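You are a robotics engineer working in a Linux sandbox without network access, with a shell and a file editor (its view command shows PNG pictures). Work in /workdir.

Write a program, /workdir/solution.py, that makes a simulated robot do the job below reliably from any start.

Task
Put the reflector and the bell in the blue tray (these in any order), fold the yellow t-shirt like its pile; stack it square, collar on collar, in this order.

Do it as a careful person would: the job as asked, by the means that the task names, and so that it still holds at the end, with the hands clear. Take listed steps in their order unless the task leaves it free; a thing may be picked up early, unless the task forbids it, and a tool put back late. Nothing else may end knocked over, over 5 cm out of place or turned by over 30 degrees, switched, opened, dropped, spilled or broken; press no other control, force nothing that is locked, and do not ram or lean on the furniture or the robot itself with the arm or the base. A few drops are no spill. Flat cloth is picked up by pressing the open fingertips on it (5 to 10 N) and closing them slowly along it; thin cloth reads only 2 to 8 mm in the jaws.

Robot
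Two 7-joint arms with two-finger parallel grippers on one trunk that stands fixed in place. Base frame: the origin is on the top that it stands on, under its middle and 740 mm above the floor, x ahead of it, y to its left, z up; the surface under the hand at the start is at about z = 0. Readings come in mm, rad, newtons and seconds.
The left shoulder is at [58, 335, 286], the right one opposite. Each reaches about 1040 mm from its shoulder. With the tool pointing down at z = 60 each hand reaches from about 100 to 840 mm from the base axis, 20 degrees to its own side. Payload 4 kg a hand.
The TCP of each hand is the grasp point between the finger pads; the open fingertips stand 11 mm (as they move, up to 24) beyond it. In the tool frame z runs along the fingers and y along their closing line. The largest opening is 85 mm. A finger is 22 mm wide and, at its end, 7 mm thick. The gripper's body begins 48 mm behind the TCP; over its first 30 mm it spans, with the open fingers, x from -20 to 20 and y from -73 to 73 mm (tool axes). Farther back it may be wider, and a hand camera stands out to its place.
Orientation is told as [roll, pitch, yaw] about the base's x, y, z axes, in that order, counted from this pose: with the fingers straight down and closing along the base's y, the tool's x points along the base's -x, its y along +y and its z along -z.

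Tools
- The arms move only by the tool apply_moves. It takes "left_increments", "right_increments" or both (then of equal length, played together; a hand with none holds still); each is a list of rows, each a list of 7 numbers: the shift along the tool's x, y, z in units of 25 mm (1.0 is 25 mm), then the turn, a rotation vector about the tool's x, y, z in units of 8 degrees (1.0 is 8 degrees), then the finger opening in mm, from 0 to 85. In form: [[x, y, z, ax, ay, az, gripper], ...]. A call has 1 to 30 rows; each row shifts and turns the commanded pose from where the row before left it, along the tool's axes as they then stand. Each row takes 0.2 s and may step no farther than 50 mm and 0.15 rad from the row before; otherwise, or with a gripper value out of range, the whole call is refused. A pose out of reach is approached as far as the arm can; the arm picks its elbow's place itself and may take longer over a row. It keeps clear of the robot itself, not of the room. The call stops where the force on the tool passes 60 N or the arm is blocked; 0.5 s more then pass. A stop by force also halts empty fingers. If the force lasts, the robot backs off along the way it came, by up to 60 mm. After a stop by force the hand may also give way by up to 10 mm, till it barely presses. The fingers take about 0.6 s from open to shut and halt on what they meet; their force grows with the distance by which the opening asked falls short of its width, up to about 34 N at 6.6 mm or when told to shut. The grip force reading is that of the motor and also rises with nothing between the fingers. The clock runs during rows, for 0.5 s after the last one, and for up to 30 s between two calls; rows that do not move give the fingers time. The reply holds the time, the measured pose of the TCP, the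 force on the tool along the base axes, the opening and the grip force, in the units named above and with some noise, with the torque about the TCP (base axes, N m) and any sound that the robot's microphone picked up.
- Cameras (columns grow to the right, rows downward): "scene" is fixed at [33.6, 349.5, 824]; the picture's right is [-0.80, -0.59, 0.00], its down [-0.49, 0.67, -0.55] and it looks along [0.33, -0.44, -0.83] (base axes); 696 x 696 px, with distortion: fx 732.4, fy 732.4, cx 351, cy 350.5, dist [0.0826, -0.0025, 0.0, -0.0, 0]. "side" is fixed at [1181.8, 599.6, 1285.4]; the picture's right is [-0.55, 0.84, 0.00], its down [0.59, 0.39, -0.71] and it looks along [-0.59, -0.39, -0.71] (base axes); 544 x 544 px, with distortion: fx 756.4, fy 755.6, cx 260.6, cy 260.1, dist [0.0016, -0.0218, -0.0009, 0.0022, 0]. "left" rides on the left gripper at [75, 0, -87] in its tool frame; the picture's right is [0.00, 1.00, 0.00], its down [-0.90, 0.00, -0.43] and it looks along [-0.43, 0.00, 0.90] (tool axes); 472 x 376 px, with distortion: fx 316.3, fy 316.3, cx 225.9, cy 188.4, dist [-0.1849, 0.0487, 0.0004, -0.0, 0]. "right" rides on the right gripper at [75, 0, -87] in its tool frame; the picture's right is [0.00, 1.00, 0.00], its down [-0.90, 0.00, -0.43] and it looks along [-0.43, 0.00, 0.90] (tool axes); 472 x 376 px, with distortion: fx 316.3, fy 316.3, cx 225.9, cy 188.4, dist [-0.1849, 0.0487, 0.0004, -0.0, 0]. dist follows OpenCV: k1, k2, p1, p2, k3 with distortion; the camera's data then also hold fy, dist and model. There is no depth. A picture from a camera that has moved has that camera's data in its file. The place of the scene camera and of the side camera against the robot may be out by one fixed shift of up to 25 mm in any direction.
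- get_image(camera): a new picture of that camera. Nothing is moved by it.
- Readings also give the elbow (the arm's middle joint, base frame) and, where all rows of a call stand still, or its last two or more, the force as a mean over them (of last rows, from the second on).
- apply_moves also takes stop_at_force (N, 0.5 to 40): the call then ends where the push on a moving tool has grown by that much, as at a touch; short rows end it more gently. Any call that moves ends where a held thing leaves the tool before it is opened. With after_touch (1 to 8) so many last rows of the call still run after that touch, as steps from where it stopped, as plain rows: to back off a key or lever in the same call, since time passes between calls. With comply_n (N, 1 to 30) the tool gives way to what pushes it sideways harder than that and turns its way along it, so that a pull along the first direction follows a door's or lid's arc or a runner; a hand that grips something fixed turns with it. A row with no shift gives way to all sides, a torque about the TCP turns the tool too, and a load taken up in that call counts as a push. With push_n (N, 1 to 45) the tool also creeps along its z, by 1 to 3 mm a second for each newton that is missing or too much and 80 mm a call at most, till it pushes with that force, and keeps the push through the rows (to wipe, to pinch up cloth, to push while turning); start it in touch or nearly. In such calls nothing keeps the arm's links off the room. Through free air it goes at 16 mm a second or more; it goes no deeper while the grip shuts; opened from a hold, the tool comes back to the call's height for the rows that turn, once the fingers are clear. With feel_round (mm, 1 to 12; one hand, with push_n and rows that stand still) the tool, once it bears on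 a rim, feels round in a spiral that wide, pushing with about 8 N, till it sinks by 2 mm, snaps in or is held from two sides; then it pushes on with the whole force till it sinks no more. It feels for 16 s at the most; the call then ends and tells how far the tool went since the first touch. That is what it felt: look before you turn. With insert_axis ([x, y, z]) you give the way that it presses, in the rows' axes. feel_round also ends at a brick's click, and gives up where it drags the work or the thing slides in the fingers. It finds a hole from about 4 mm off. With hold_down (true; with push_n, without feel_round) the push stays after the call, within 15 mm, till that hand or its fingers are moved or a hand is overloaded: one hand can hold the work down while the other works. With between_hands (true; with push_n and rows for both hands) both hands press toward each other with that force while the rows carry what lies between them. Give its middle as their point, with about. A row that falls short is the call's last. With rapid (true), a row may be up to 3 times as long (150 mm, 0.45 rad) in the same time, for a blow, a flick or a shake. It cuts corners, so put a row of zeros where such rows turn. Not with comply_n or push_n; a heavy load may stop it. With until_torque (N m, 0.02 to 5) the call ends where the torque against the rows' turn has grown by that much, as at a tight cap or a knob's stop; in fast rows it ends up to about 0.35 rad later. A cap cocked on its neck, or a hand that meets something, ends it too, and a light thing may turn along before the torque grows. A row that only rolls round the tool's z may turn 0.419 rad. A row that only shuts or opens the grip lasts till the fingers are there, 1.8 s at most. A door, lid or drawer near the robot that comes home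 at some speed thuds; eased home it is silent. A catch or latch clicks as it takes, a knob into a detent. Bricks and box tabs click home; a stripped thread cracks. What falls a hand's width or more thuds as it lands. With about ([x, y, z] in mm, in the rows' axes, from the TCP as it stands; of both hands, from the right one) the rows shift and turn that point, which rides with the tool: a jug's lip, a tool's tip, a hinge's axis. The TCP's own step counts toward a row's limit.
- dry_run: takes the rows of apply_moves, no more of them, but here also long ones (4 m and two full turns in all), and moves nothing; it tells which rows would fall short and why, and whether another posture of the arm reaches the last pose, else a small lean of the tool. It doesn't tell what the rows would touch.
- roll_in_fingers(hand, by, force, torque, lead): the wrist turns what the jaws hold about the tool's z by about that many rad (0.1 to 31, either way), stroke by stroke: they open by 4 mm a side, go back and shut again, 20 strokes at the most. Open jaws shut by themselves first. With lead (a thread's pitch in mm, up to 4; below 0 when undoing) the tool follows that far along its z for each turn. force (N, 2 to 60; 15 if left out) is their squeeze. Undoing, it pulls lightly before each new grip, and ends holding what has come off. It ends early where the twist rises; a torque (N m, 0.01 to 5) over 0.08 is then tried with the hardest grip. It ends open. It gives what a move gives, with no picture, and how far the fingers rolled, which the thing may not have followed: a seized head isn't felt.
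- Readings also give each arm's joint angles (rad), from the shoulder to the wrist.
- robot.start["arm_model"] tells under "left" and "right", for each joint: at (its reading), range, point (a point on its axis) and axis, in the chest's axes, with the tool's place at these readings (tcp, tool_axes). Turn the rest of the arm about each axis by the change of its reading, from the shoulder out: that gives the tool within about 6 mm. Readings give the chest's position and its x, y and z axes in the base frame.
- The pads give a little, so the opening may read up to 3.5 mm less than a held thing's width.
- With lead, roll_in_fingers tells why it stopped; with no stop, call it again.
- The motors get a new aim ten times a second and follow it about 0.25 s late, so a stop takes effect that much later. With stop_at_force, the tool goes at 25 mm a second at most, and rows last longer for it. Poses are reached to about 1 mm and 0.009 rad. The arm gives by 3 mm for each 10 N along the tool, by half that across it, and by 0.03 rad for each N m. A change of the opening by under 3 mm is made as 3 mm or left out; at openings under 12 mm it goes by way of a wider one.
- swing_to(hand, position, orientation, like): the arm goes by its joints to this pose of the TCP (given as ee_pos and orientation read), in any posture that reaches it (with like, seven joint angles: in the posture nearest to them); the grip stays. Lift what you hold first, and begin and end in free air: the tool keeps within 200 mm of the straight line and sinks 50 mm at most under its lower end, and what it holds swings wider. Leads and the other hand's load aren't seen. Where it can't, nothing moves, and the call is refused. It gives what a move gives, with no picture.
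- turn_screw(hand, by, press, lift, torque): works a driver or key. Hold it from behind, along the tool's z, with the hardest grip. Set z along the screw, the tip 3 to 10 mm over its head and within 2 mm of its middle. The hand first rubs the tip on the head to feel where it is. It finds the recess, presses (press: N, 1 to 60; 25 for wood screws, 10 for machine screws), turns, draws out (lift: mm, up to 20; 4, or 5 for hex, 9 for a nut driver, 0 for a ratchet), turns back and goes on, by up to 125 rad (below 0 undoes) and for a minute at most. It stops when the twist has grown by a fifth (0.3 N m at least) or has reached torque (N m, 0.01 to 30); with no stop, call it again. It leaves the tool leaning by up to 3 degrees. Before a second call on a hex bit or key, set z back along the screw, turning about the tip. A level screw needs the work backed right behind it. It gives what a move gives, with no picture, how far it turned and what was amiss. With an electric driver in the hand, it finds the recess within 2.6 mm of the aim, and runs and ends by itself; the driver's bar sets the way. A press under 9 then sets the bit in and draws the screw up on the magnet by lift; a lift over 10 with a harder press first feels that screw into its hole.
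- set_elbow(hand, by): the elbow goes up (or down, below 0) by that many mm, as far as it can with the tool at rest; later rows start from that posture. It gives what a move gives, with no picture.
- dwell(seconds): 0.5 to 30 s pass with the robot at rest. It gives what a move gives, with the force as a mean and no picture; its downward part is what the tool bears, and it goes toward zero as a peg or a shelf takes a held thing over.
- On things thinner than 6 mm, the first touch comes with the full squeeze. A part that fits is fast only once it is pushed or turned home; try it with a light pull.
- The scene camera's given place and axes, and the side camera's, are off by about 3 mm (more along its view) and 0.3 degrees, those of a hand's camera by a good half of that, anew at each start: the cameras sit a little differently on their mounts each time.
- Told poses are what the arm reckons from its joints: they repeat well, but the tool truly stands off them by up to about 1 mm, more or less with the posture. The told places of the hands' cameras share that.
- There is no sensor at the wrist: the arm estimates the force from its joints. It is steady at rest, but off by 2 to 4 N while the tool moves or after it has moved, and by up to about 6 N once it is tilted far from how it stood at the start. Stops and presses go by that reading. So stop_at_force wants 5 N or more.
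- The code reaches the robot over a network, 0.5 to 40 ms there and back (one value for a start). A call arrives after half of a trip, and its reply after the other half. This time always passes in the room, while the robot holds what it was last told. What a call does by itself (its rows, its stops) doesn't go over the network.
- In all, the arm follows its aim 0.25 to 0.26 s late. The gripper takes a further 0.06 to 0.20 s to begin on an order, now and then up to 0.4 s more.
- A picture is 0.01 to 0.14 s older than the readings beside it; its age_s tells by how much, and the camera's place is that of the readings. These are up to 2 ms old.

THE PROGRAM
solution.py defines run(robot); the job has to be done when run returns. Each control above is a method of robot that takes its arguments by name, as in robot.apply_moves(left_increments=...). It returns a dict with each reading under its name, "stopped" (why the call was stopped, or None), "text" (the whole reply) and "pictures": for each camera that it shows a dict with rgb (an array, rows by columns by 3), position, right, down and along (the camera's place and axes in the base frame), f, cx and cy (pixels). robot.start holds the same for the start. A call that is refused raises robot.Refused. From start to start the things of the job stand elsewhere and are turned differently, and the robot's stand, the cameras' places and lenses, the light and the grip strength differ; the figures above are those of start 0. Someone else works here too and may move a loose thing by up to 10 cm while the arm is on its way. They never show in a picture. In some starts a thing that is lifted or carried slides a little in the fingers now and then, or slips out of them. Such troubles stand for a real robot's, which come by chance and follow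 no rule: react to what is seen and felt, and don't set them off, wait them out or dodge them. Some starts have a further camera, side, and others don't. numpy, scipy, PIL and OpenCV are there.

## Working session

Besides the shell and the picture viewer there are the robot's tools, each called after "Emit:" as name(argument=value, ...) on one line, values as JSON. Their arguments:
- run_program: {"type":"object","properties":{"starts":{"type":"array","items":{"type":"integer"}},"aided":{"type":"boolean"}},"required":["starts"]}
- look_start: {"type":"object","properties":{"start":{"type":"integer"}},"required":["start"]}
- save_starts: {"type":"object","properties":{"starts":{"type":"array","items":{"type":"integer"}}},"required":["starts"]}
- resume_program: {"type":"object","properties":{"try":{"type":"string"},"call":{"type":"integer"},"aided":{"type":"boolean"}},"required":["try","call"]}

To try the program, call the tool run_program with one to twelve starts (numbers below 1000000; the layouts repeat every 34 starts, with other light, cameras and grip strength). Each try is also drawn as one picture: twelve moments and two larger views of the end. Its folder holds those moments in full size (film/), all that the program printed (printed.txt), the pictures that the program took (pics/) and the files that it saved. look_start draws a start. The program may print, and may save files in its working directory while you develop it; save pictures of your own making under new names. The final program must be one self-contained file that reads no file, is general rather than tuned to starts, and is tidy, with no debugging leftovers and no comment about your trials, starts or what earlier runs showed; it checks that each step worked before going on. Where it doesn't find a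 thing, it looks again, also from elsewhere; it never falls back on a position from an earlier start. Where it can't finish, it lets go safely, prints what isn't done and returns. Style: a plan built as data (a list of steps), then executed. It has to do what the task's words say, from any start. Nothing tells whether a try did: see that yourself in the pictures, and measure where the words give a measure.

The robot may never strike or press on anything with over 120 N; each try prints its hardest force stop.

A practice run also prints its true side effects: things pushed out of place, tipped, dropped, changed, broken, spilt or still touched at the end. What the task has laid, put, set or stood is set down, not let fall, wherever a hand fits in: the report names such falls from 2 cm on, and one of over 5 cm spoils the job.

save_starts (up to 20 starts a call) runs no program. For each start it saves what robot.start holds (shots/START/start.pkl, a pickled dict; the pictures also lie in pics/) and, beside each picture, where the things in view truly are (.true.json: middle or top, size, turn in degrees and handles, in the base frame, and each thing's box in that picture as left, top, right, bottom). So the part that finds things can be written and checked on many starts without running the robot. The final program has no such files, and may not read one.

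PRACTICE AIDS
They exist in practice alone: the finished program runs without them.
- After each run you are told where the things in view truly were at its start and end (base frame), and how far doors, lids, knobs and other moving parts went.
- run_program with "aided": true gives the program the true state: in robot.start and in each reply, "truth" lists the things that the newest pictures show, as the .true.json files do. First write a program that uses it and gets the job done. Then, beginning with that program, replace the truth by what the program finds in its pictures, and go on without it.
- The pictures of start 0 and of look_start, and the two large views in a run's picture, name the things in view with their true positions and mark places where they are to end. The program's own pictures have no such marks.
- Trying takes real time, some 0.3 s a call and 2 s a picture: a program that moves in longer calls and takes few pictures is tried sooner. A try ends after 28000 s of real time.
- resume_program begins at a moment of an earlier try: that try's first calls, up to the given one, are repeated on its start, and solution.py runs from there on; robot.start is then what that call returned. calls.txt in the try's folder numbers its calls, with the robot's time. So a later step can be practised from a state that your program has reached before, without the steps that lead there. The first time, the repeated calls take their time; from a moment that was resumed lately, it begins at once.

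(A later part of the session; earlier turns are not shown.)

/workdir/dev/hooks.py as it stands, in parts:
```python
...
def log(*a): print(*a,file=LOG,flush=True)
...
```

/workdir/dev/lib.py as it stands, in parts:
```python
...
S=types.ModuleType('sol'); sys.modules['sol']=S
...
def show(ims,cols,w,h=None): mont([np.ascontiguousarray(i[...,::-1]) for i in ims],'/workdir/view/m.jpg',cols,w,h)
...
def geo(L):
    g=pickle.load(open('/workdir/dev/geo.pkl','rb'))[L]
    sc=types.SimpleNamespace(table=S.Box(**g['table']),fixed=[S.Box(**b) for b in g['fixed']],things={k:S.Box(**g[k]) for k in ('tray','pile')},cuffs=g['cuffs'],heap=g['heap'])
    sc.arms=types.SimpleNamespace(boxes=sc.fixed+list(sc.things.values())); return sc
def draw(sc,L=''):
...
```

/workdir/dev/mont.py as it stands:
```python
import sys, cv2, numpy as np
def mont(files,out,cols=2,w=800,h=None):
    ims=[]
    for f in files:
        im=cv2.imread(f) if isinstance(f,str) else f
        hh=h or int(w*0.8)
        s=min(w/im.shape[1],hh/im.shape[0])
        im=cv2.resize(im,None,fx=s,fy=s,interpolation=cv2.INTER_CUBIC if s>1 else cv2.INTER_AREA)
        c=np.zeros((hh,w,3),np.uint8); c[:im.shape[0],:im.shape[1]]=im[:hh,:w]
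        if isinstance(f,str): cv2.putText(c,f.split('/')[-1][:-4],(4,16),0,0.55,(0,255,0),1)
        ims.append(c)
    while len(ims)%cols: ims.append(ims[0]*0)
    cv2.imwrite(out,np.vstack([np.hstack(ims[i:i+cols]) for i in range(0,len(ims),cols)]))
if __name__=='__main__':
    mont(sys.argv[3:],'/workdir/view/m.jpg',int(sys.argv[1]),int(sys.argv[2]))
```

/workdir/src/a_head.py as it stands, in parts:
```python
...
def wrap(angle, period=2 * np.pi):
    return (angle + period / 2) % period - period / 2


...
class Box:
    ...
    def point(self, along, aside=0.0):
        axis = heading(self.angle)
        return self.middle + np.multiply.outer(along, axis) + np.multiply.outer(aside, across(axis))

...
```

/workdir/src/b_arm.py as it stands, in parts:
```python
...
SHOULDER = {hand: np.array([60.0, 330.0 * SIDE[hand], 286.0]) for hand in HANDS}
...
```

View /workdir/view/m.jpg

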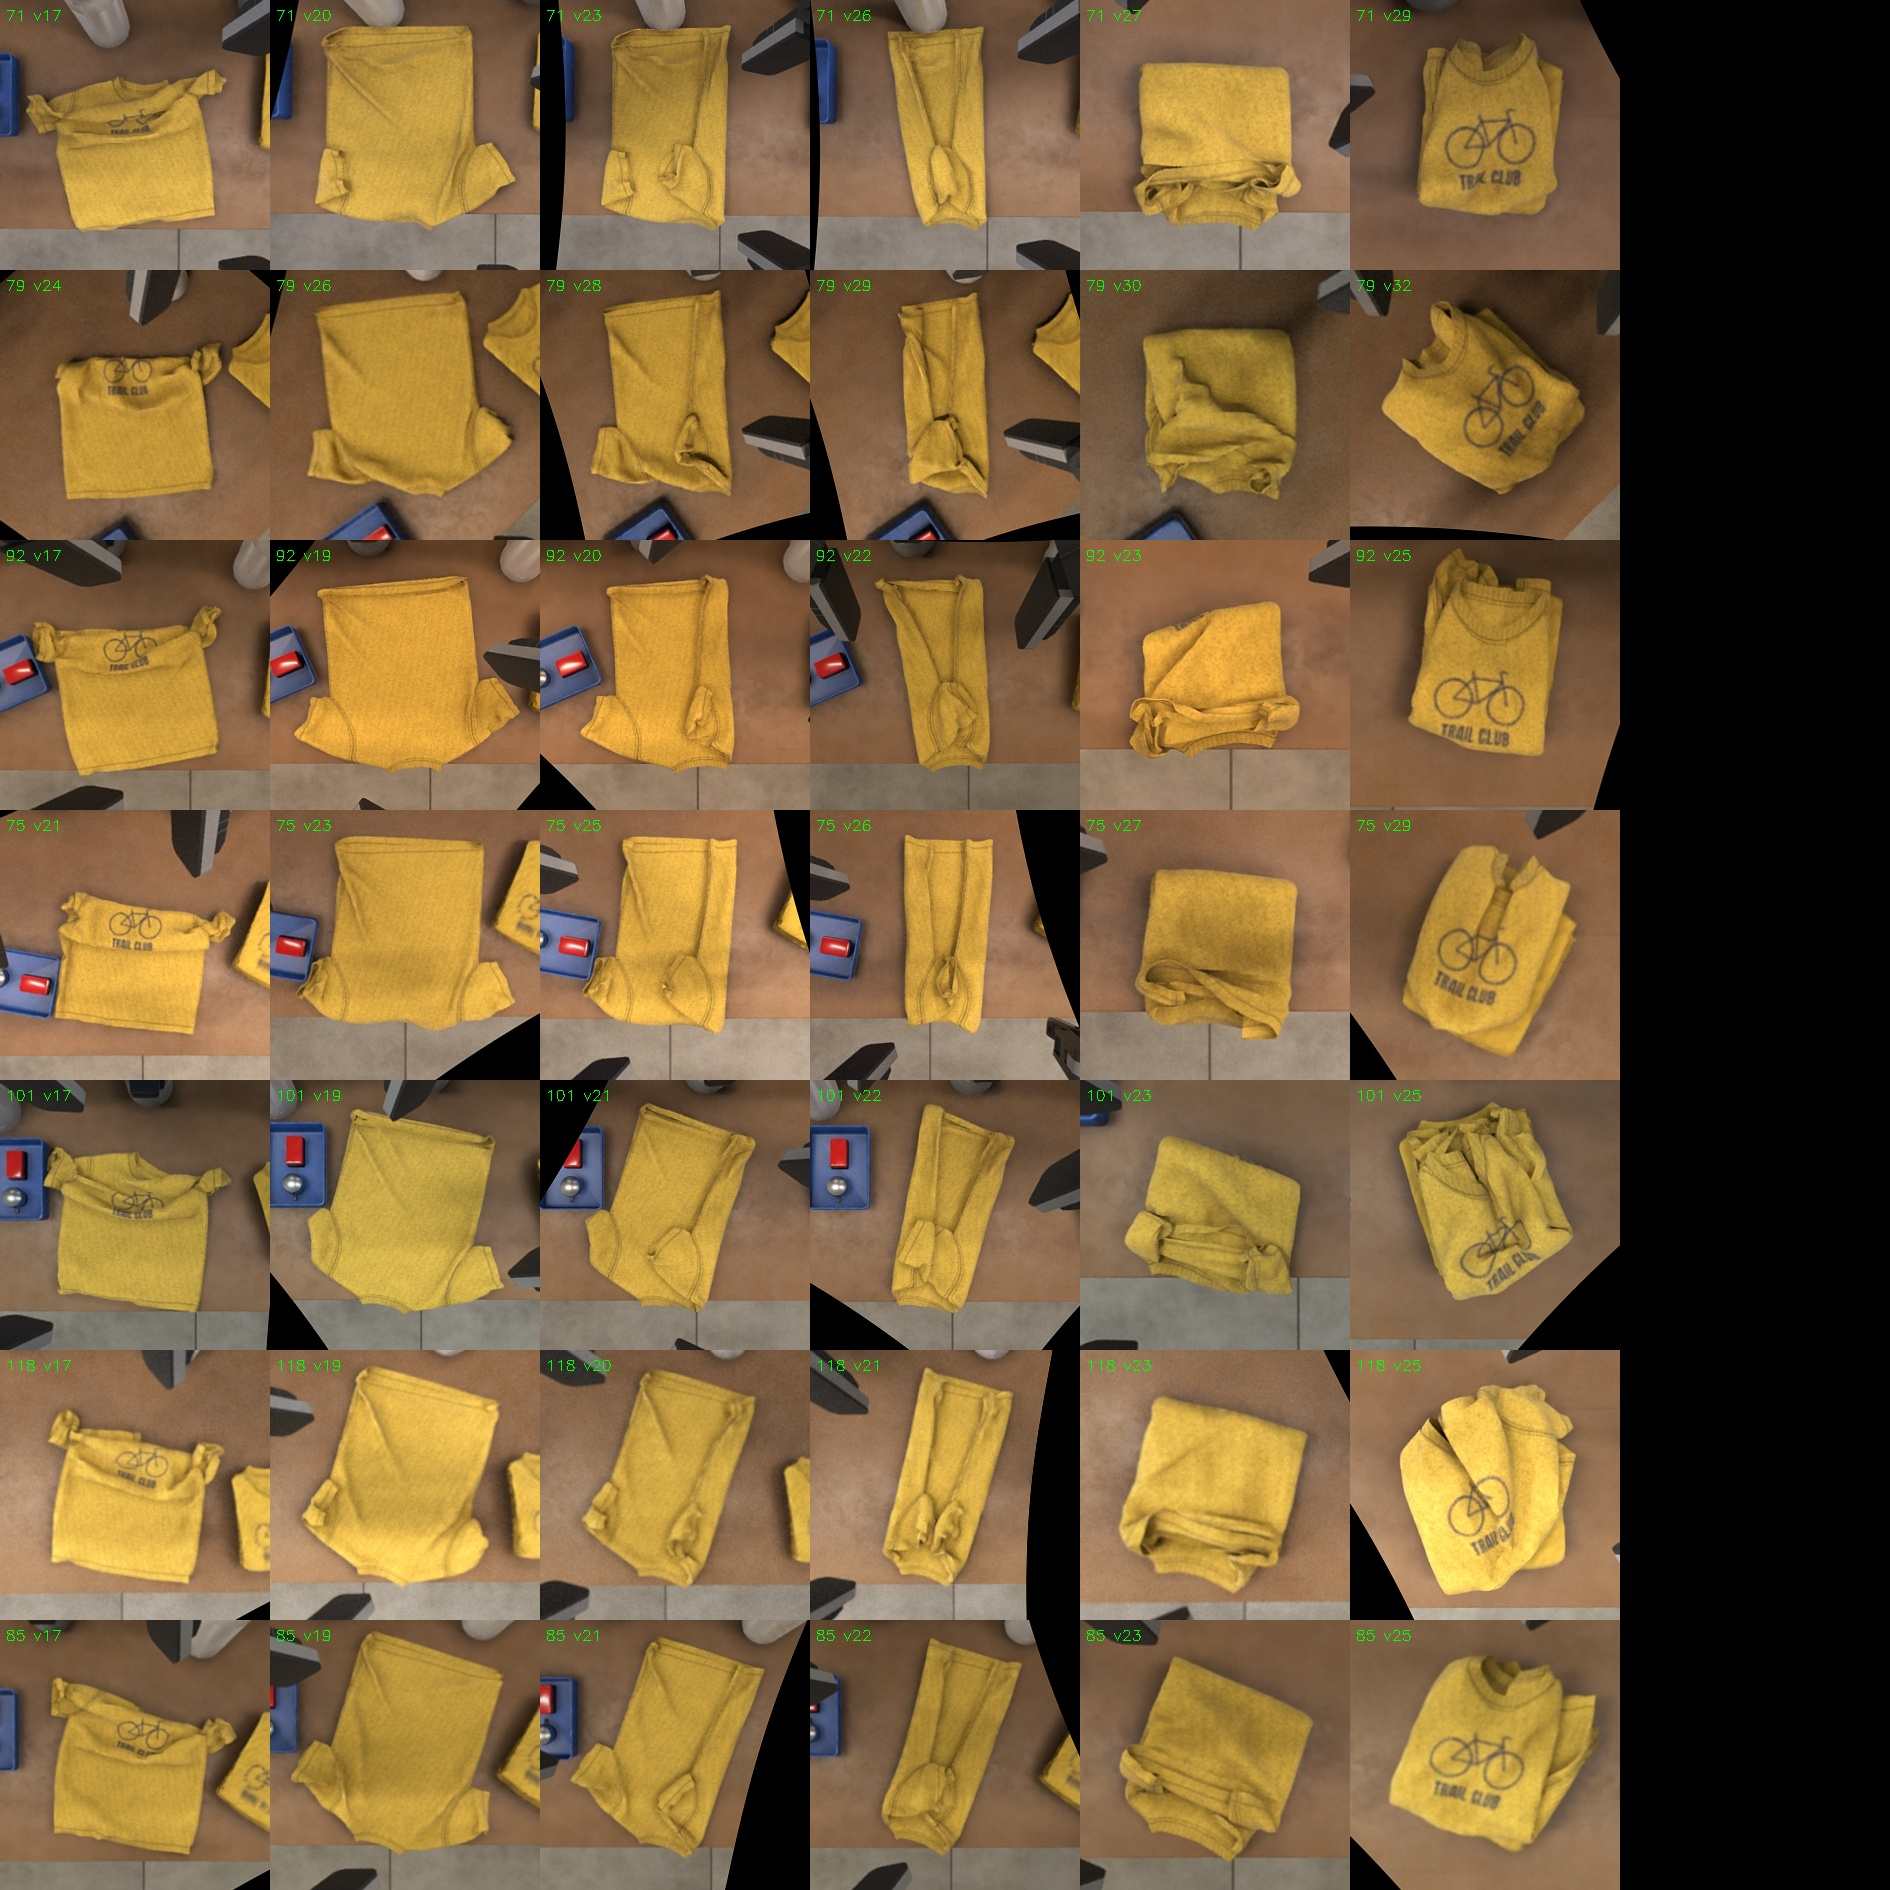

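```bash
cd /workdir; grep -h '^END' runs/012_start71/log.txt | fold -w 220; for s in 79 92 75 101 118 85; do python3 - <<P
import ast
l=[l for l in open('/workdir/runs/012_start$s/log.txt') if l.startswith('END')][0]
T=ast.literal_eval(l.split(None,2)[2]); print($s,{k:v for k,v in T['yellow t-shirt'].items() if k not in('name','box','own_corners')})
P
done; grep -h CARRY runs/012_start71/log.txt; cat runs/012_start71/calls.txt | sed -n 44,100p | cut -c1-150
```

```text
END 30 {'reflector': {'name': 'reflector', 'centre': [175.0, -586.0, 16.0], 'size': [62.0, 38.0, 24.0], 'yaw': -180.0, 'tilt': 0, 'foot_top_z': [4.0, 28.0]}, 'club tray': {'name': 'club tray', 'top': [215.0, -585.0, 4.0]
, 'size': [124.0, 164.0], 'yaw': 90.0}, 'bell': {'name': 'bell', 'centre': [257.0, -586.0, 22.0], 'size': [56.0, 44.0, 35.0], 'yaw': -3.0, 'tilt': 0, 'foot_top_z': [4.0, 39.0]}, 'yellow t-shirt': {'name': 'yellow t-shirt
', 'centre': [236.0, 74.0, 61.0], 'corners': [[107.0, 130.0, 53.0], [123.0, 1.0, 48.0], [319.0, -1.0, 79.0], [304.0, 162.0, 59.0]], 'top_z': 100.0, 'own_corners': [[123.0, 24.0, 50.0], [109.0, 122.0, 47.0], [234.0, 25.0,
 74.0], [214.0, 82.0, 65.0]], 'lies_open': 0.23, 'neck': [131.0, 72.0, 43.0]}, 'blue tray': {'name': 'blue tray', 'centre': [215.0, -585.0, 18.0], 'size': [130.0, 170.0, 35.0], 'yaw': 90.0, 'tilt': 0, 'foot_top_z': [0.0,
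 35.0]}, 'folded yellow t-shirt': {'name': 'folded yellow t-shirt', 'centre': [222.0, 84.0, 31.0], 'size': [189.0, 229.0, 21.0], 'yaw': 84.0, 'tilt': 0, 'foot_top_z': [21.0, 42.0]}, 'pen pot': {'name': 'pen pot', 'centre
': [-200.0, -850.0, 49.0], 'size': [80.0, 80.0, 98.0], 'yaw': 90.0, 'tilt': 0, 'foot_top_z': [0.0, 98.0]}}
79 {'centre': [262.0, -77.0, 59.0], 'corners': [[138.0, -138.0, 65.0], [265.0, -208.0, 55.0], [366.0, -52.0, 52.0], [246.0, 37.0, 68.0]], 'top_z': 88.0, 'lies_open': 0.24, 'neck': [177.0, -144.0, 43.0]}
92 {'centre': [305.0, 427.0, 58.0], 'corners': [[147.0, 388.0, 45.0], [362.0, 331.0, 49.0], [406.0, 496.0, 57.0], [189.0, 512.0, 49.0]], 'top_z': 81.0, 'lies_open': 0.25, 'neck': [203.0, 447.0, 79.0]}
75 {'centre': [330.0, 494.0, 61.0], 'corners': [[206.0, 465.0, 46.0], [399.0, 405.0, 55.0], [430.0, 530.0, 52.0], [253.0, 605.0, 51.0]], 'top_z': 93.0, 'lies_open': 0.24, 'neck': [241.0, 551.0, 42.0]}
101 {'centre': [303.0, 334.0, 59.0], 'corners': [[172.0, 370.0, 50.0], [197.0, 233.0, 52.0], [406.0, 292.0, 66.0], [323.0, 444.0, 57.0]], 'top_z': 94.0, 'lies_open': 0.24, 'neck': [229.0, 291.0, 62.0]}
118 {'centre': [423.0, 520.0, 56.0], 'corners': [[269.0, 599.0, 2.0], [377.0, 409.0, 31.0], [559.0, 470.0, 62.0], [447.0, 620.0, 55.0]], 'top_z': 89.0, 'lies_open': 0.32, 'neck': [335.0, 504.0, 43.0]}
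85 {'centre': [354.0, 456.0, 57.0], 'corners': [[236.0, 419.0, 46.0], [413.0, 344.0, 69.0], [464.0, 516.0, 63.0], [278.0, 596.0, 48.0]], 'top_z': 82.0, 'lies_open': 0.29, 'neck': [260.0, 504.0, 44.0]}
CARRY 46 0.6 {'left': [257.0, -120.0, 1.0, 101.0, -0.0, 0.0, 179.0, -94.0, 10.0, 95.0, -0.0, 0.0], 'right': [300.0, -337.0, 1.0, -259.0, -6.0, 29.0, 213.0, -482.0, 10.0, -265.0, -2.0, 22.0]}
CARRY 52 0.6 {'left': [459.0, -115.0, 1.0, 96.0, -0.0, 0.0, 133.0, -144.0, 10.0, 95.0, -0.0, 0.0], 'right': [486.0, -390.0, 1.0, -264.0, -1.0, 7.0, 159.0, -441.0, 10.0, -265.0, -17.0, 21.0]}
CARRY 62 0.4 {'left': [122.0, -149.0, 1.0, 197.0, -7.0, -2.0, 125.0, -229.0, 12.0, 197.0, -14.0, -4.0], 'right': [423.0, -60.0, 1.0, -178.0, 0.0, -0.0, 432.0, -319.0, 12.0, -178.0, -7.0, -0.0]}
CARRY 73 4.0 {'left': [470.0, -455.0, 1.0, 137.0, 27.0, -26.0, 465.0, -301.0, 12.0, 137.0, 1.0, -21.0], 'right': [133.0, -433.0, 1.0, -193.0, -29.0, 7.0, 131.0, -368.0, 12.0, -193.0, -37.0, 8.0]}
CARRY 83 4.5 {'left': [113.0, -237.0, 1.0, 230.0, -10.0, -11.0, 446.0, -210.0, 22.0, 230.0, -5.0, -6.0], 'right': [125.0, -379.0, 1.0, -235.0, -21.0, 31.0, 458.0, -352.0, 22.0, -235.0, -4.0, 6.0]}
CARRY 91 0.5 {'left': [331.0, -284.0, 4.0, 95.0, -0.0, 0.0, 311.0, 75.0, 56.0, 84.0, -30.0, 3.0]}
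44 83.3 s get_image
45 99.2 s apply_moves
46 99.3 s get_image
47 104.8 s apply_moves
48 110.2 s apply_moves
49 115.6 s apply_moves
50 118.5 s apply_moves
51 121.5 s apply_moves
52 121.5 s get_image
53 125.3 s apply_moves
54 144.5 s apply_moves
55 150.4 s apply_moves
56 153.4 s apply_moves
57 156.4 s apply_moves
58 156.4 s get_image
59 157.9 s apply_moves
60 158.0 s get_image
61 161.3 s apply_moves
62 161.3 s get_image
63 169.4 s apply_moves
64 172.0 s apply_moves
65 178.2 s apply_moves
66 181.2 s apply_moves
67 184.1 s apply_moves
68 187.1 s apply_moves
69 187.1 s get_image
70 189.4 s apply_moves
71 189.4 s get_image
72 191.0 s apply_moves
73 191.0 s get_image
74 195.2 s apply_moves
75 201.1 s apply_moves
76 203.5 s apply_moves
77 206.0 s apply_moves
78 209.8 s apply_moves
79 209.9 s get_image
80 211.9 s apply_moves
81 212.0 s get_image
82 214.1 s apply_moves
83 214.1 s get_image
84 220.7 s apply_moves
85 231.2 s apply_moves
86 234.3 s apply_moves
87 236.9 s apply_moves
88 240.3 s apply_moves
89 240.3 s get_image
90 244.8 s apply_moves
91 244.9 s get_image
92 250.3 s apply_moves
93 262.3 s apply_moves
94 268.8 s apply_moves
95 271.4 s apply_moves
96 274.1 s apply_moves
97 279.4 s apply_moves
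98 279.4 s get_image
```

View /workdir/runs/012_start71/film.png

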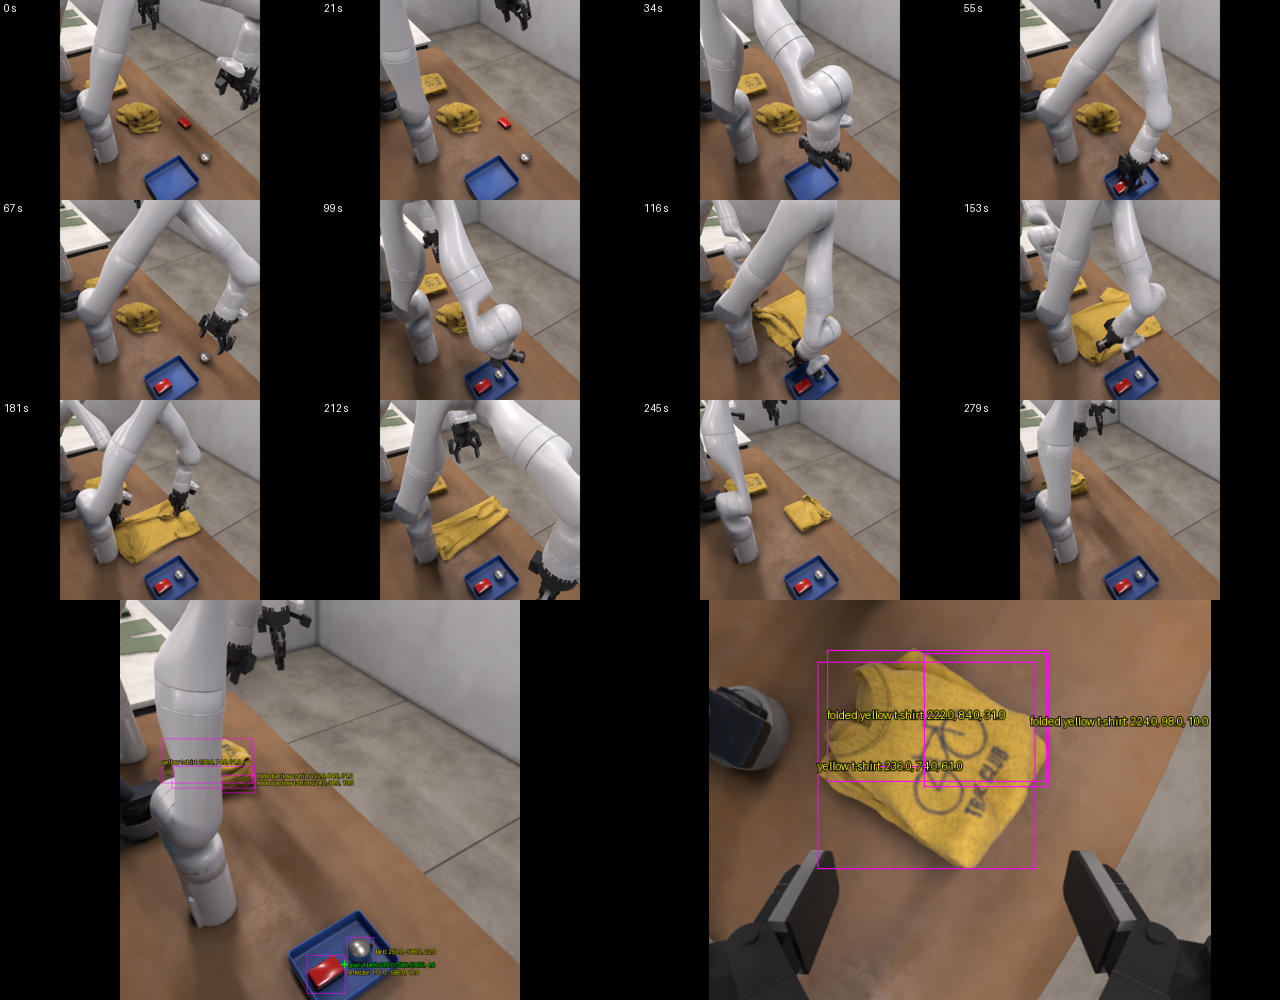

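```bash
cd /workdir; which gcc g++ cc clang tcc; python3 -c "import numba" ; python3 -c "import mujoco"; cat > dev/t.py <<'E'
from lib import *
ims=[]
for L in range(34):
    sc=geo(L); p=sc.things['pile']; g=p.point(-90,np.array([70,-70]))
    d=[[round(np.linalg.norm(q-S.SHOULDER[h][:2])) for q in g] for h in S.HANDS]
    print(L,np.round(p.middle),round(np.degrees(S.wrap(p.angle+np.pi))),'L',d[0],'R',d[1])
    ims.append(draw(sc,L)[0])
show(ims,6,320,213)
E
OMP_NUM_THREADS=1 python3 dev/t.py
```

```text
0 [279. 481.] -33 L [260, 370] R [749, 886]
1 [349. 355.] -3 L [379, 393] R [718, 843]
2 [197. 544.] 1 L [271, 364] R [837, 972]
3 [236.  90.] -9 L [411, 332] R [421, 549]
4 [227. 522.] 3 L [289, 367] R [828, 960]
5 [352. 497.] 21 L [423, 440] R [889, 989]
6 [281.  48.] 19 L [459, 340] R [473, 551]
7 [344. 497.] -23 L [346, 440] R [802, 942]
8 [266. 411.] -26 L [257, 335] R [688, 828]
9 [275. 429.] 17 L [327, 340] R [787, 897]
10 [390. 555.] -26 L [399, 507] R [870, 1010]
11 [254. -71.] 46 L [493, 354] R [412, 426]
12 [235.  70.] 23 L [407, 282] R [467, 550]
13 [165. 528.] -16 L [201, 319] R [784, 924]
14 [295. 381.] 16 L [341, 335] R [750, 858]
15 [185. 550.] -29 L [206, 337] R [794, 929]
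16 [428. 536.] 6 L [487, 533] R [930, 1047]
17 [353. 479.] -32 L [335, 437] R [777, 916]
18 [300. 496.] -2 L [340, 405] R [821, 953]
19 [318. 562.] 25 L [423, 456] R [942, 1041]
20 [138. 572.] -16 L [209, 339] R [823, 963]
21 [203. 496.] 0 L [252, 332] R [791, 926]
22 [291. 619.] -7 L [375, 478] R [923, 1060]
23 [318. 455.] 30 L [387, 379] R [854, 940]
24 [290. 440.] -3 L [319, 368] R [764, 896]
25 [383. 434.] 14 L [432, 438] R [836, 940]
26 [125. 541.] 25 L [257, 334] R [865, 980]
27 [339. 403.] 5 L [375, 393] R [768, 888]
28 [242.  83.] 17 L [407, 291] R [472, 564]
29 [255. 540.] -6 L [306, 397] R [838, 974]
30 [350. 399.] 8 L [389, 399] R [776, 891]
31 [280. 494.] 17 L [349, 384] R [848, 960]
32 [331. 210.] -6 L [406, 373] R [581, 704]
33 [276. 330.] 15 L [325, 299] R [695, 803]which: no gcc in (/usr/local/sbin:/usr/local/bin:/usr/sbin:/usr/bin:/sbin:/bin)
which: no g++ in (/usr/local/sbin:/usr/local/bin:/usr/sbin:/usr/bin:/sbin:/bin)
which: no cc in (/usr/local/sbin:/usr/local/bin:/usr/sbin:/usr/bin:/sbin:/bin)
which: no clang in (/usr/local/sbin:/usr/local/bin:/usr/sbin:/usr/bin:/sbin:/bin)
which: no tcc in (/usr/local/sbin:/usr/local/bin:/usr/sbin:/usr/bin:/sbin:/bin)
Traceback (most recent call last):
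  File "<string>", line 1, in <module>
    import numba
ModuleNotFoundError: No module named 'numba'
```

View /workdir/view/m.jpg

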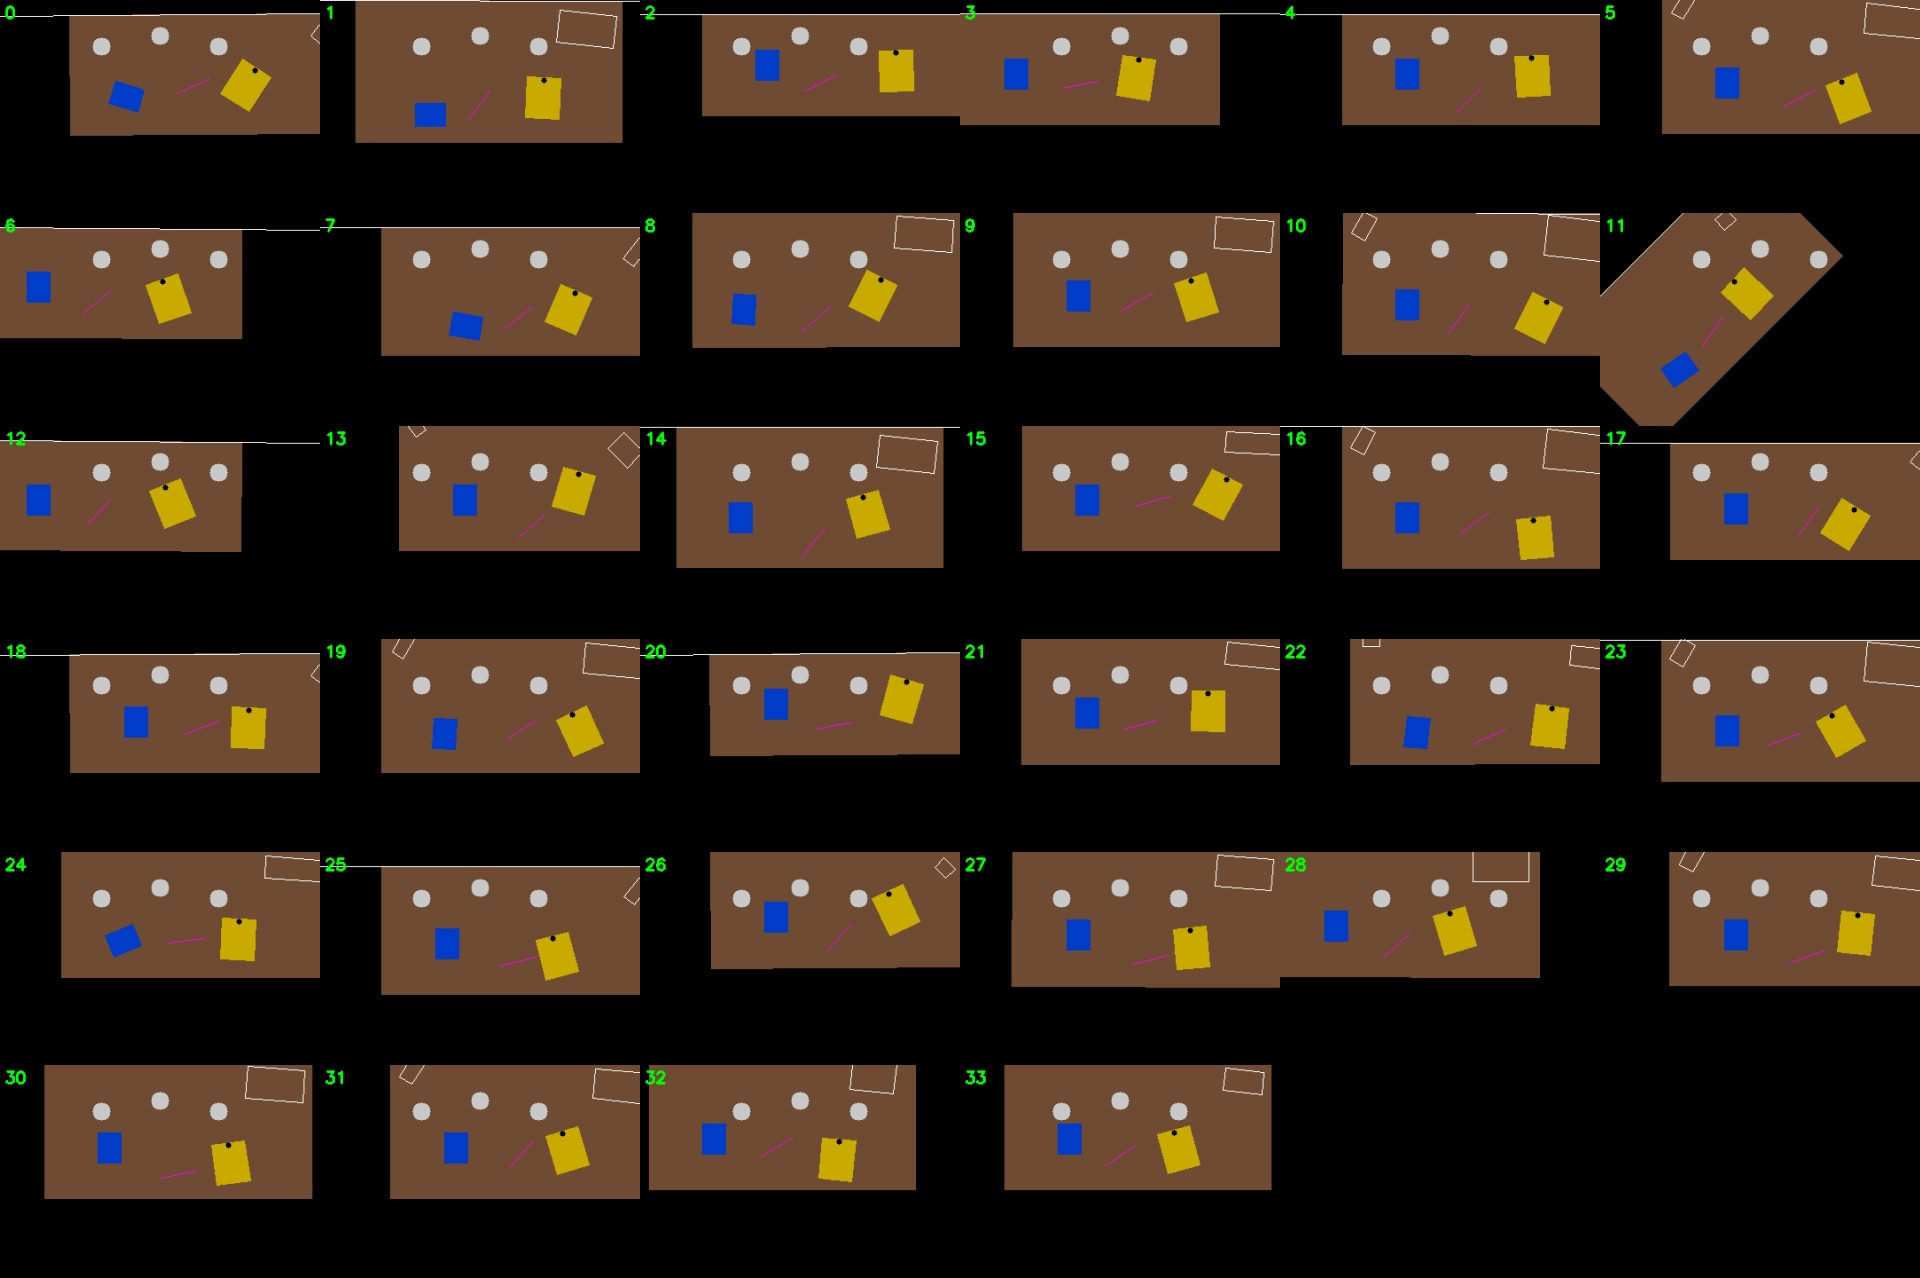

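```bash
cd /workdir; cat dev/util.py dev/marks.py dev/rect.py; ls -d runs/008*; cat runs/008_start*/printed.txt | cut -c1-260
```

```text
import json, cv2, numpy as np, sys
sys.path.insert(0,'/workdir/dev')
from maps import project, ortho
def load(f):
    c=json.load(open(f[:-4]+'.json')); c['rgb']=cv2.imread(f)[...,::-1].copy()
    for k in ('position','right','down','along','dist'): c[k]=np.array(c[k],float)
    return c
def grid(im,xr,yr,res,step=50):
    im=im.copy()
    for x in range(int(np.ceil(xr[0]/step))*step,xr[1],step):
        v=int((x-xr[0])/res); im[v,::4]=255; cv2.putText(im,str(x),(0,v-2),0,.4,(0,255,0),1)
    for y in range(int(np.ceil(yr[0]/step))*step,yr[1],step):
        u=int((y-yr[0])/res); im[::4,u]=255; cv2.putText(im,str(y),(u+2,10),0,.4,(0,255,0),1)
    return im
import sys, glob, re, cv2, numpy as np, os
sys.path.insert(0,'/workdir/dev')
from mont import mont
# usage: marks.py RUN tags(comma) starts...
run,tags=sys.argv[1],sys.argv[2].split(','); W=int(os.environ.get('W',330))
ims=[]
for s in sys.argv[3:]:
    d=f'/workdir/runs/{run}_start{s}'
    M={l.split()[1]:int(l.split()[2]) for l in open(d+'/log.txt') if l.startswith('MARK')}
    calls=[l.split() for l in open(d+'/calls.txt') if l.split()]; pics=sorted(p for p in glob.glob(d+'/pics/*.png') if '/000_' not in p)
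    for t in tags:
        n=sum(c[-1]=='get_image' for c in calls[:M[t]]) if t in M else 0
        f=pics[n-1:n] if n else []
        im=cv2.imread(f[0]) if f else np.zeros((376,472,3),np.uint8)
        cv2.putText(im,f'{s} {t}',(4,24),0,.8,(0,255,0),2); ims.append(im)
mont(ims,'/workdir/view/m.jpg',int(os.environ.get('C',len(tags))),W)
import sys, glob, cv2, numpy as np, os, ast
sys.path.insert(0,'/workdir/dev')
from util import load, grid, ortho
from mont import mont
def pic(run,s,t):
    d=f'/workdir/runs/{run}_start{s}'
    M={l.split()[1]:(int(l.split()[2]),l.split(None,3)[3]) for l in open(d+'/log.txt') if l.startswith('MARK')}
    calls=[l.split() for l in open(d+'/calls.txt') if l.split()]; pics=sorted(p for p in glob.glob(d+'/pics/*.png') if '/000_' not in p)
    if t not in M: return None,None
    n=sum(c[-1]=='get_image' for c in calls[:M[t][0]])
    return pics[n-1],ast.literal_eval(M[t][1])
if __name__=='__main__':
    run=sys.argv[1]; ims=[]; R=int(os.environ.get('R',290)); W=int(os.environ.get('W',580))
    for a in sys.argv[2:]:
        s,t,*z=a.split(':'); f,T=pic(run,s,t); z=float(z[0]) if z else 3
        if f is None: ims.append(np.zeros((W,W,3),np.uint8)); continue
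        c=np.round(T['centre'][:2]).astype(int); xr=(c[0]-R,c[0]+R); yr=(c[1]-R,c[1]+R); res=2*R/W
        im=grid(ortho(load(f),xr,yr,res,z)[0],xr,yr,res)
        for p in T['own_corners']+[T['neck']]: cv2.circle(im,(int((p[1]-yr[0])/res),int((p[0]-xr[0])/res)),3,(0,0,255),-1)
        cv2.putText(im,a,(30,35),0,.7,(255,255,255),2); ims.append(im)
    mont(ims,'/workdir/view/m.jpg',int(os.environ.get('C',3)),W,W)
runs/008_start1
runs/008_start112
runs/008_start14
runs/008_start16
runs/008_start35
runs/008_start43
runs/008_start48
runs/008_start50
runs/008_start78
runs/008_start82
runs/008_start84
runs/008_start9
reflector 38.1; bell 43.5; cuffs 1 [3.2, 3.2]; hem 3 [1.6, 1.6]; side1 0 [3.2, 1.9]; SETBACK the move ended early: stopped in row 5 (right hand): the held thing left the tool; the commanded pose is now the measured one
reflector 38.0; bell 43.6; cuffs 2 [2.3, 2.6]; hem 2 [2.0, 1.7]; side1 1 [2.3, 2.3]; side-1 0 [2.3, 2.3]; half 4 [2.3, 4.3]; stack 0 [10.6]; SETBACK the move ended early: out of reach
reflector 0.0; bell 43.7; cuffs 2 [3.3, 2.2]; hem 2 [1.9, 1.9]; side1 1 [3.0, 3.7]; side-1 0 [3.0, 3.0]; half 0 [3.3]; stack 0 [8.1]; reflector 38.1; bell 43.7; cuffs 1 [2.8, 2.5]; hem 3 [2.5, 1.6]; SETBACK the move ended early: stopped in row 7 (left hand): t
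SETBACK the move ended early: out of reach
SETBACK the move ended early: out of reach
reflector 38.0; bell 43.6; cuffs 2 [2.3, 2.3]; hem 2 [2.3, 1.6]; side1 1 [2.0, 2.9]; side-1 0 [2.0, 2.3]; half 4 [3.2, 4.9]; stack 0 [10.1]; reflector 38.0; bell 43.6; cuffs 2 [2.8, 2.8]; hem 2 [2.0, 2.4]; side1 1 [2.0, 3.6]; side-1 0 [8.0, 2.4]; half 0 [4.0];
reflector 38.1; bell 43.5; cuffs 2 [3.2, 2.4]; hem 2 [2.9, 1.6]; side1 1 [2.9, 3.2]; side-1 0 [3.2, 2.4]; half 0 [4.0]; stack 0 [8.0]; SETBACK the move ended early: out of reach
```

```bash
cd /workdir; for s in 1 112 14 16 35 43 48 50 78 82 84 9; do echo $s $(grep -c MARK runs/008_start$s/log.txt); done; A=""; for s in 112 14 50 78 84; do A="$A $s:up $s:flat $s:side1:6 $s:side-1:8 $s:half:15 $s:end:60"; done; R=260 W=320 C=6 python3 dev/rect.py 008 $A
```

```text
1 6
112 10
14 0
16 10
35 5
43 0
48 0
50 10
78 10
82 0
84 10
9 0
```

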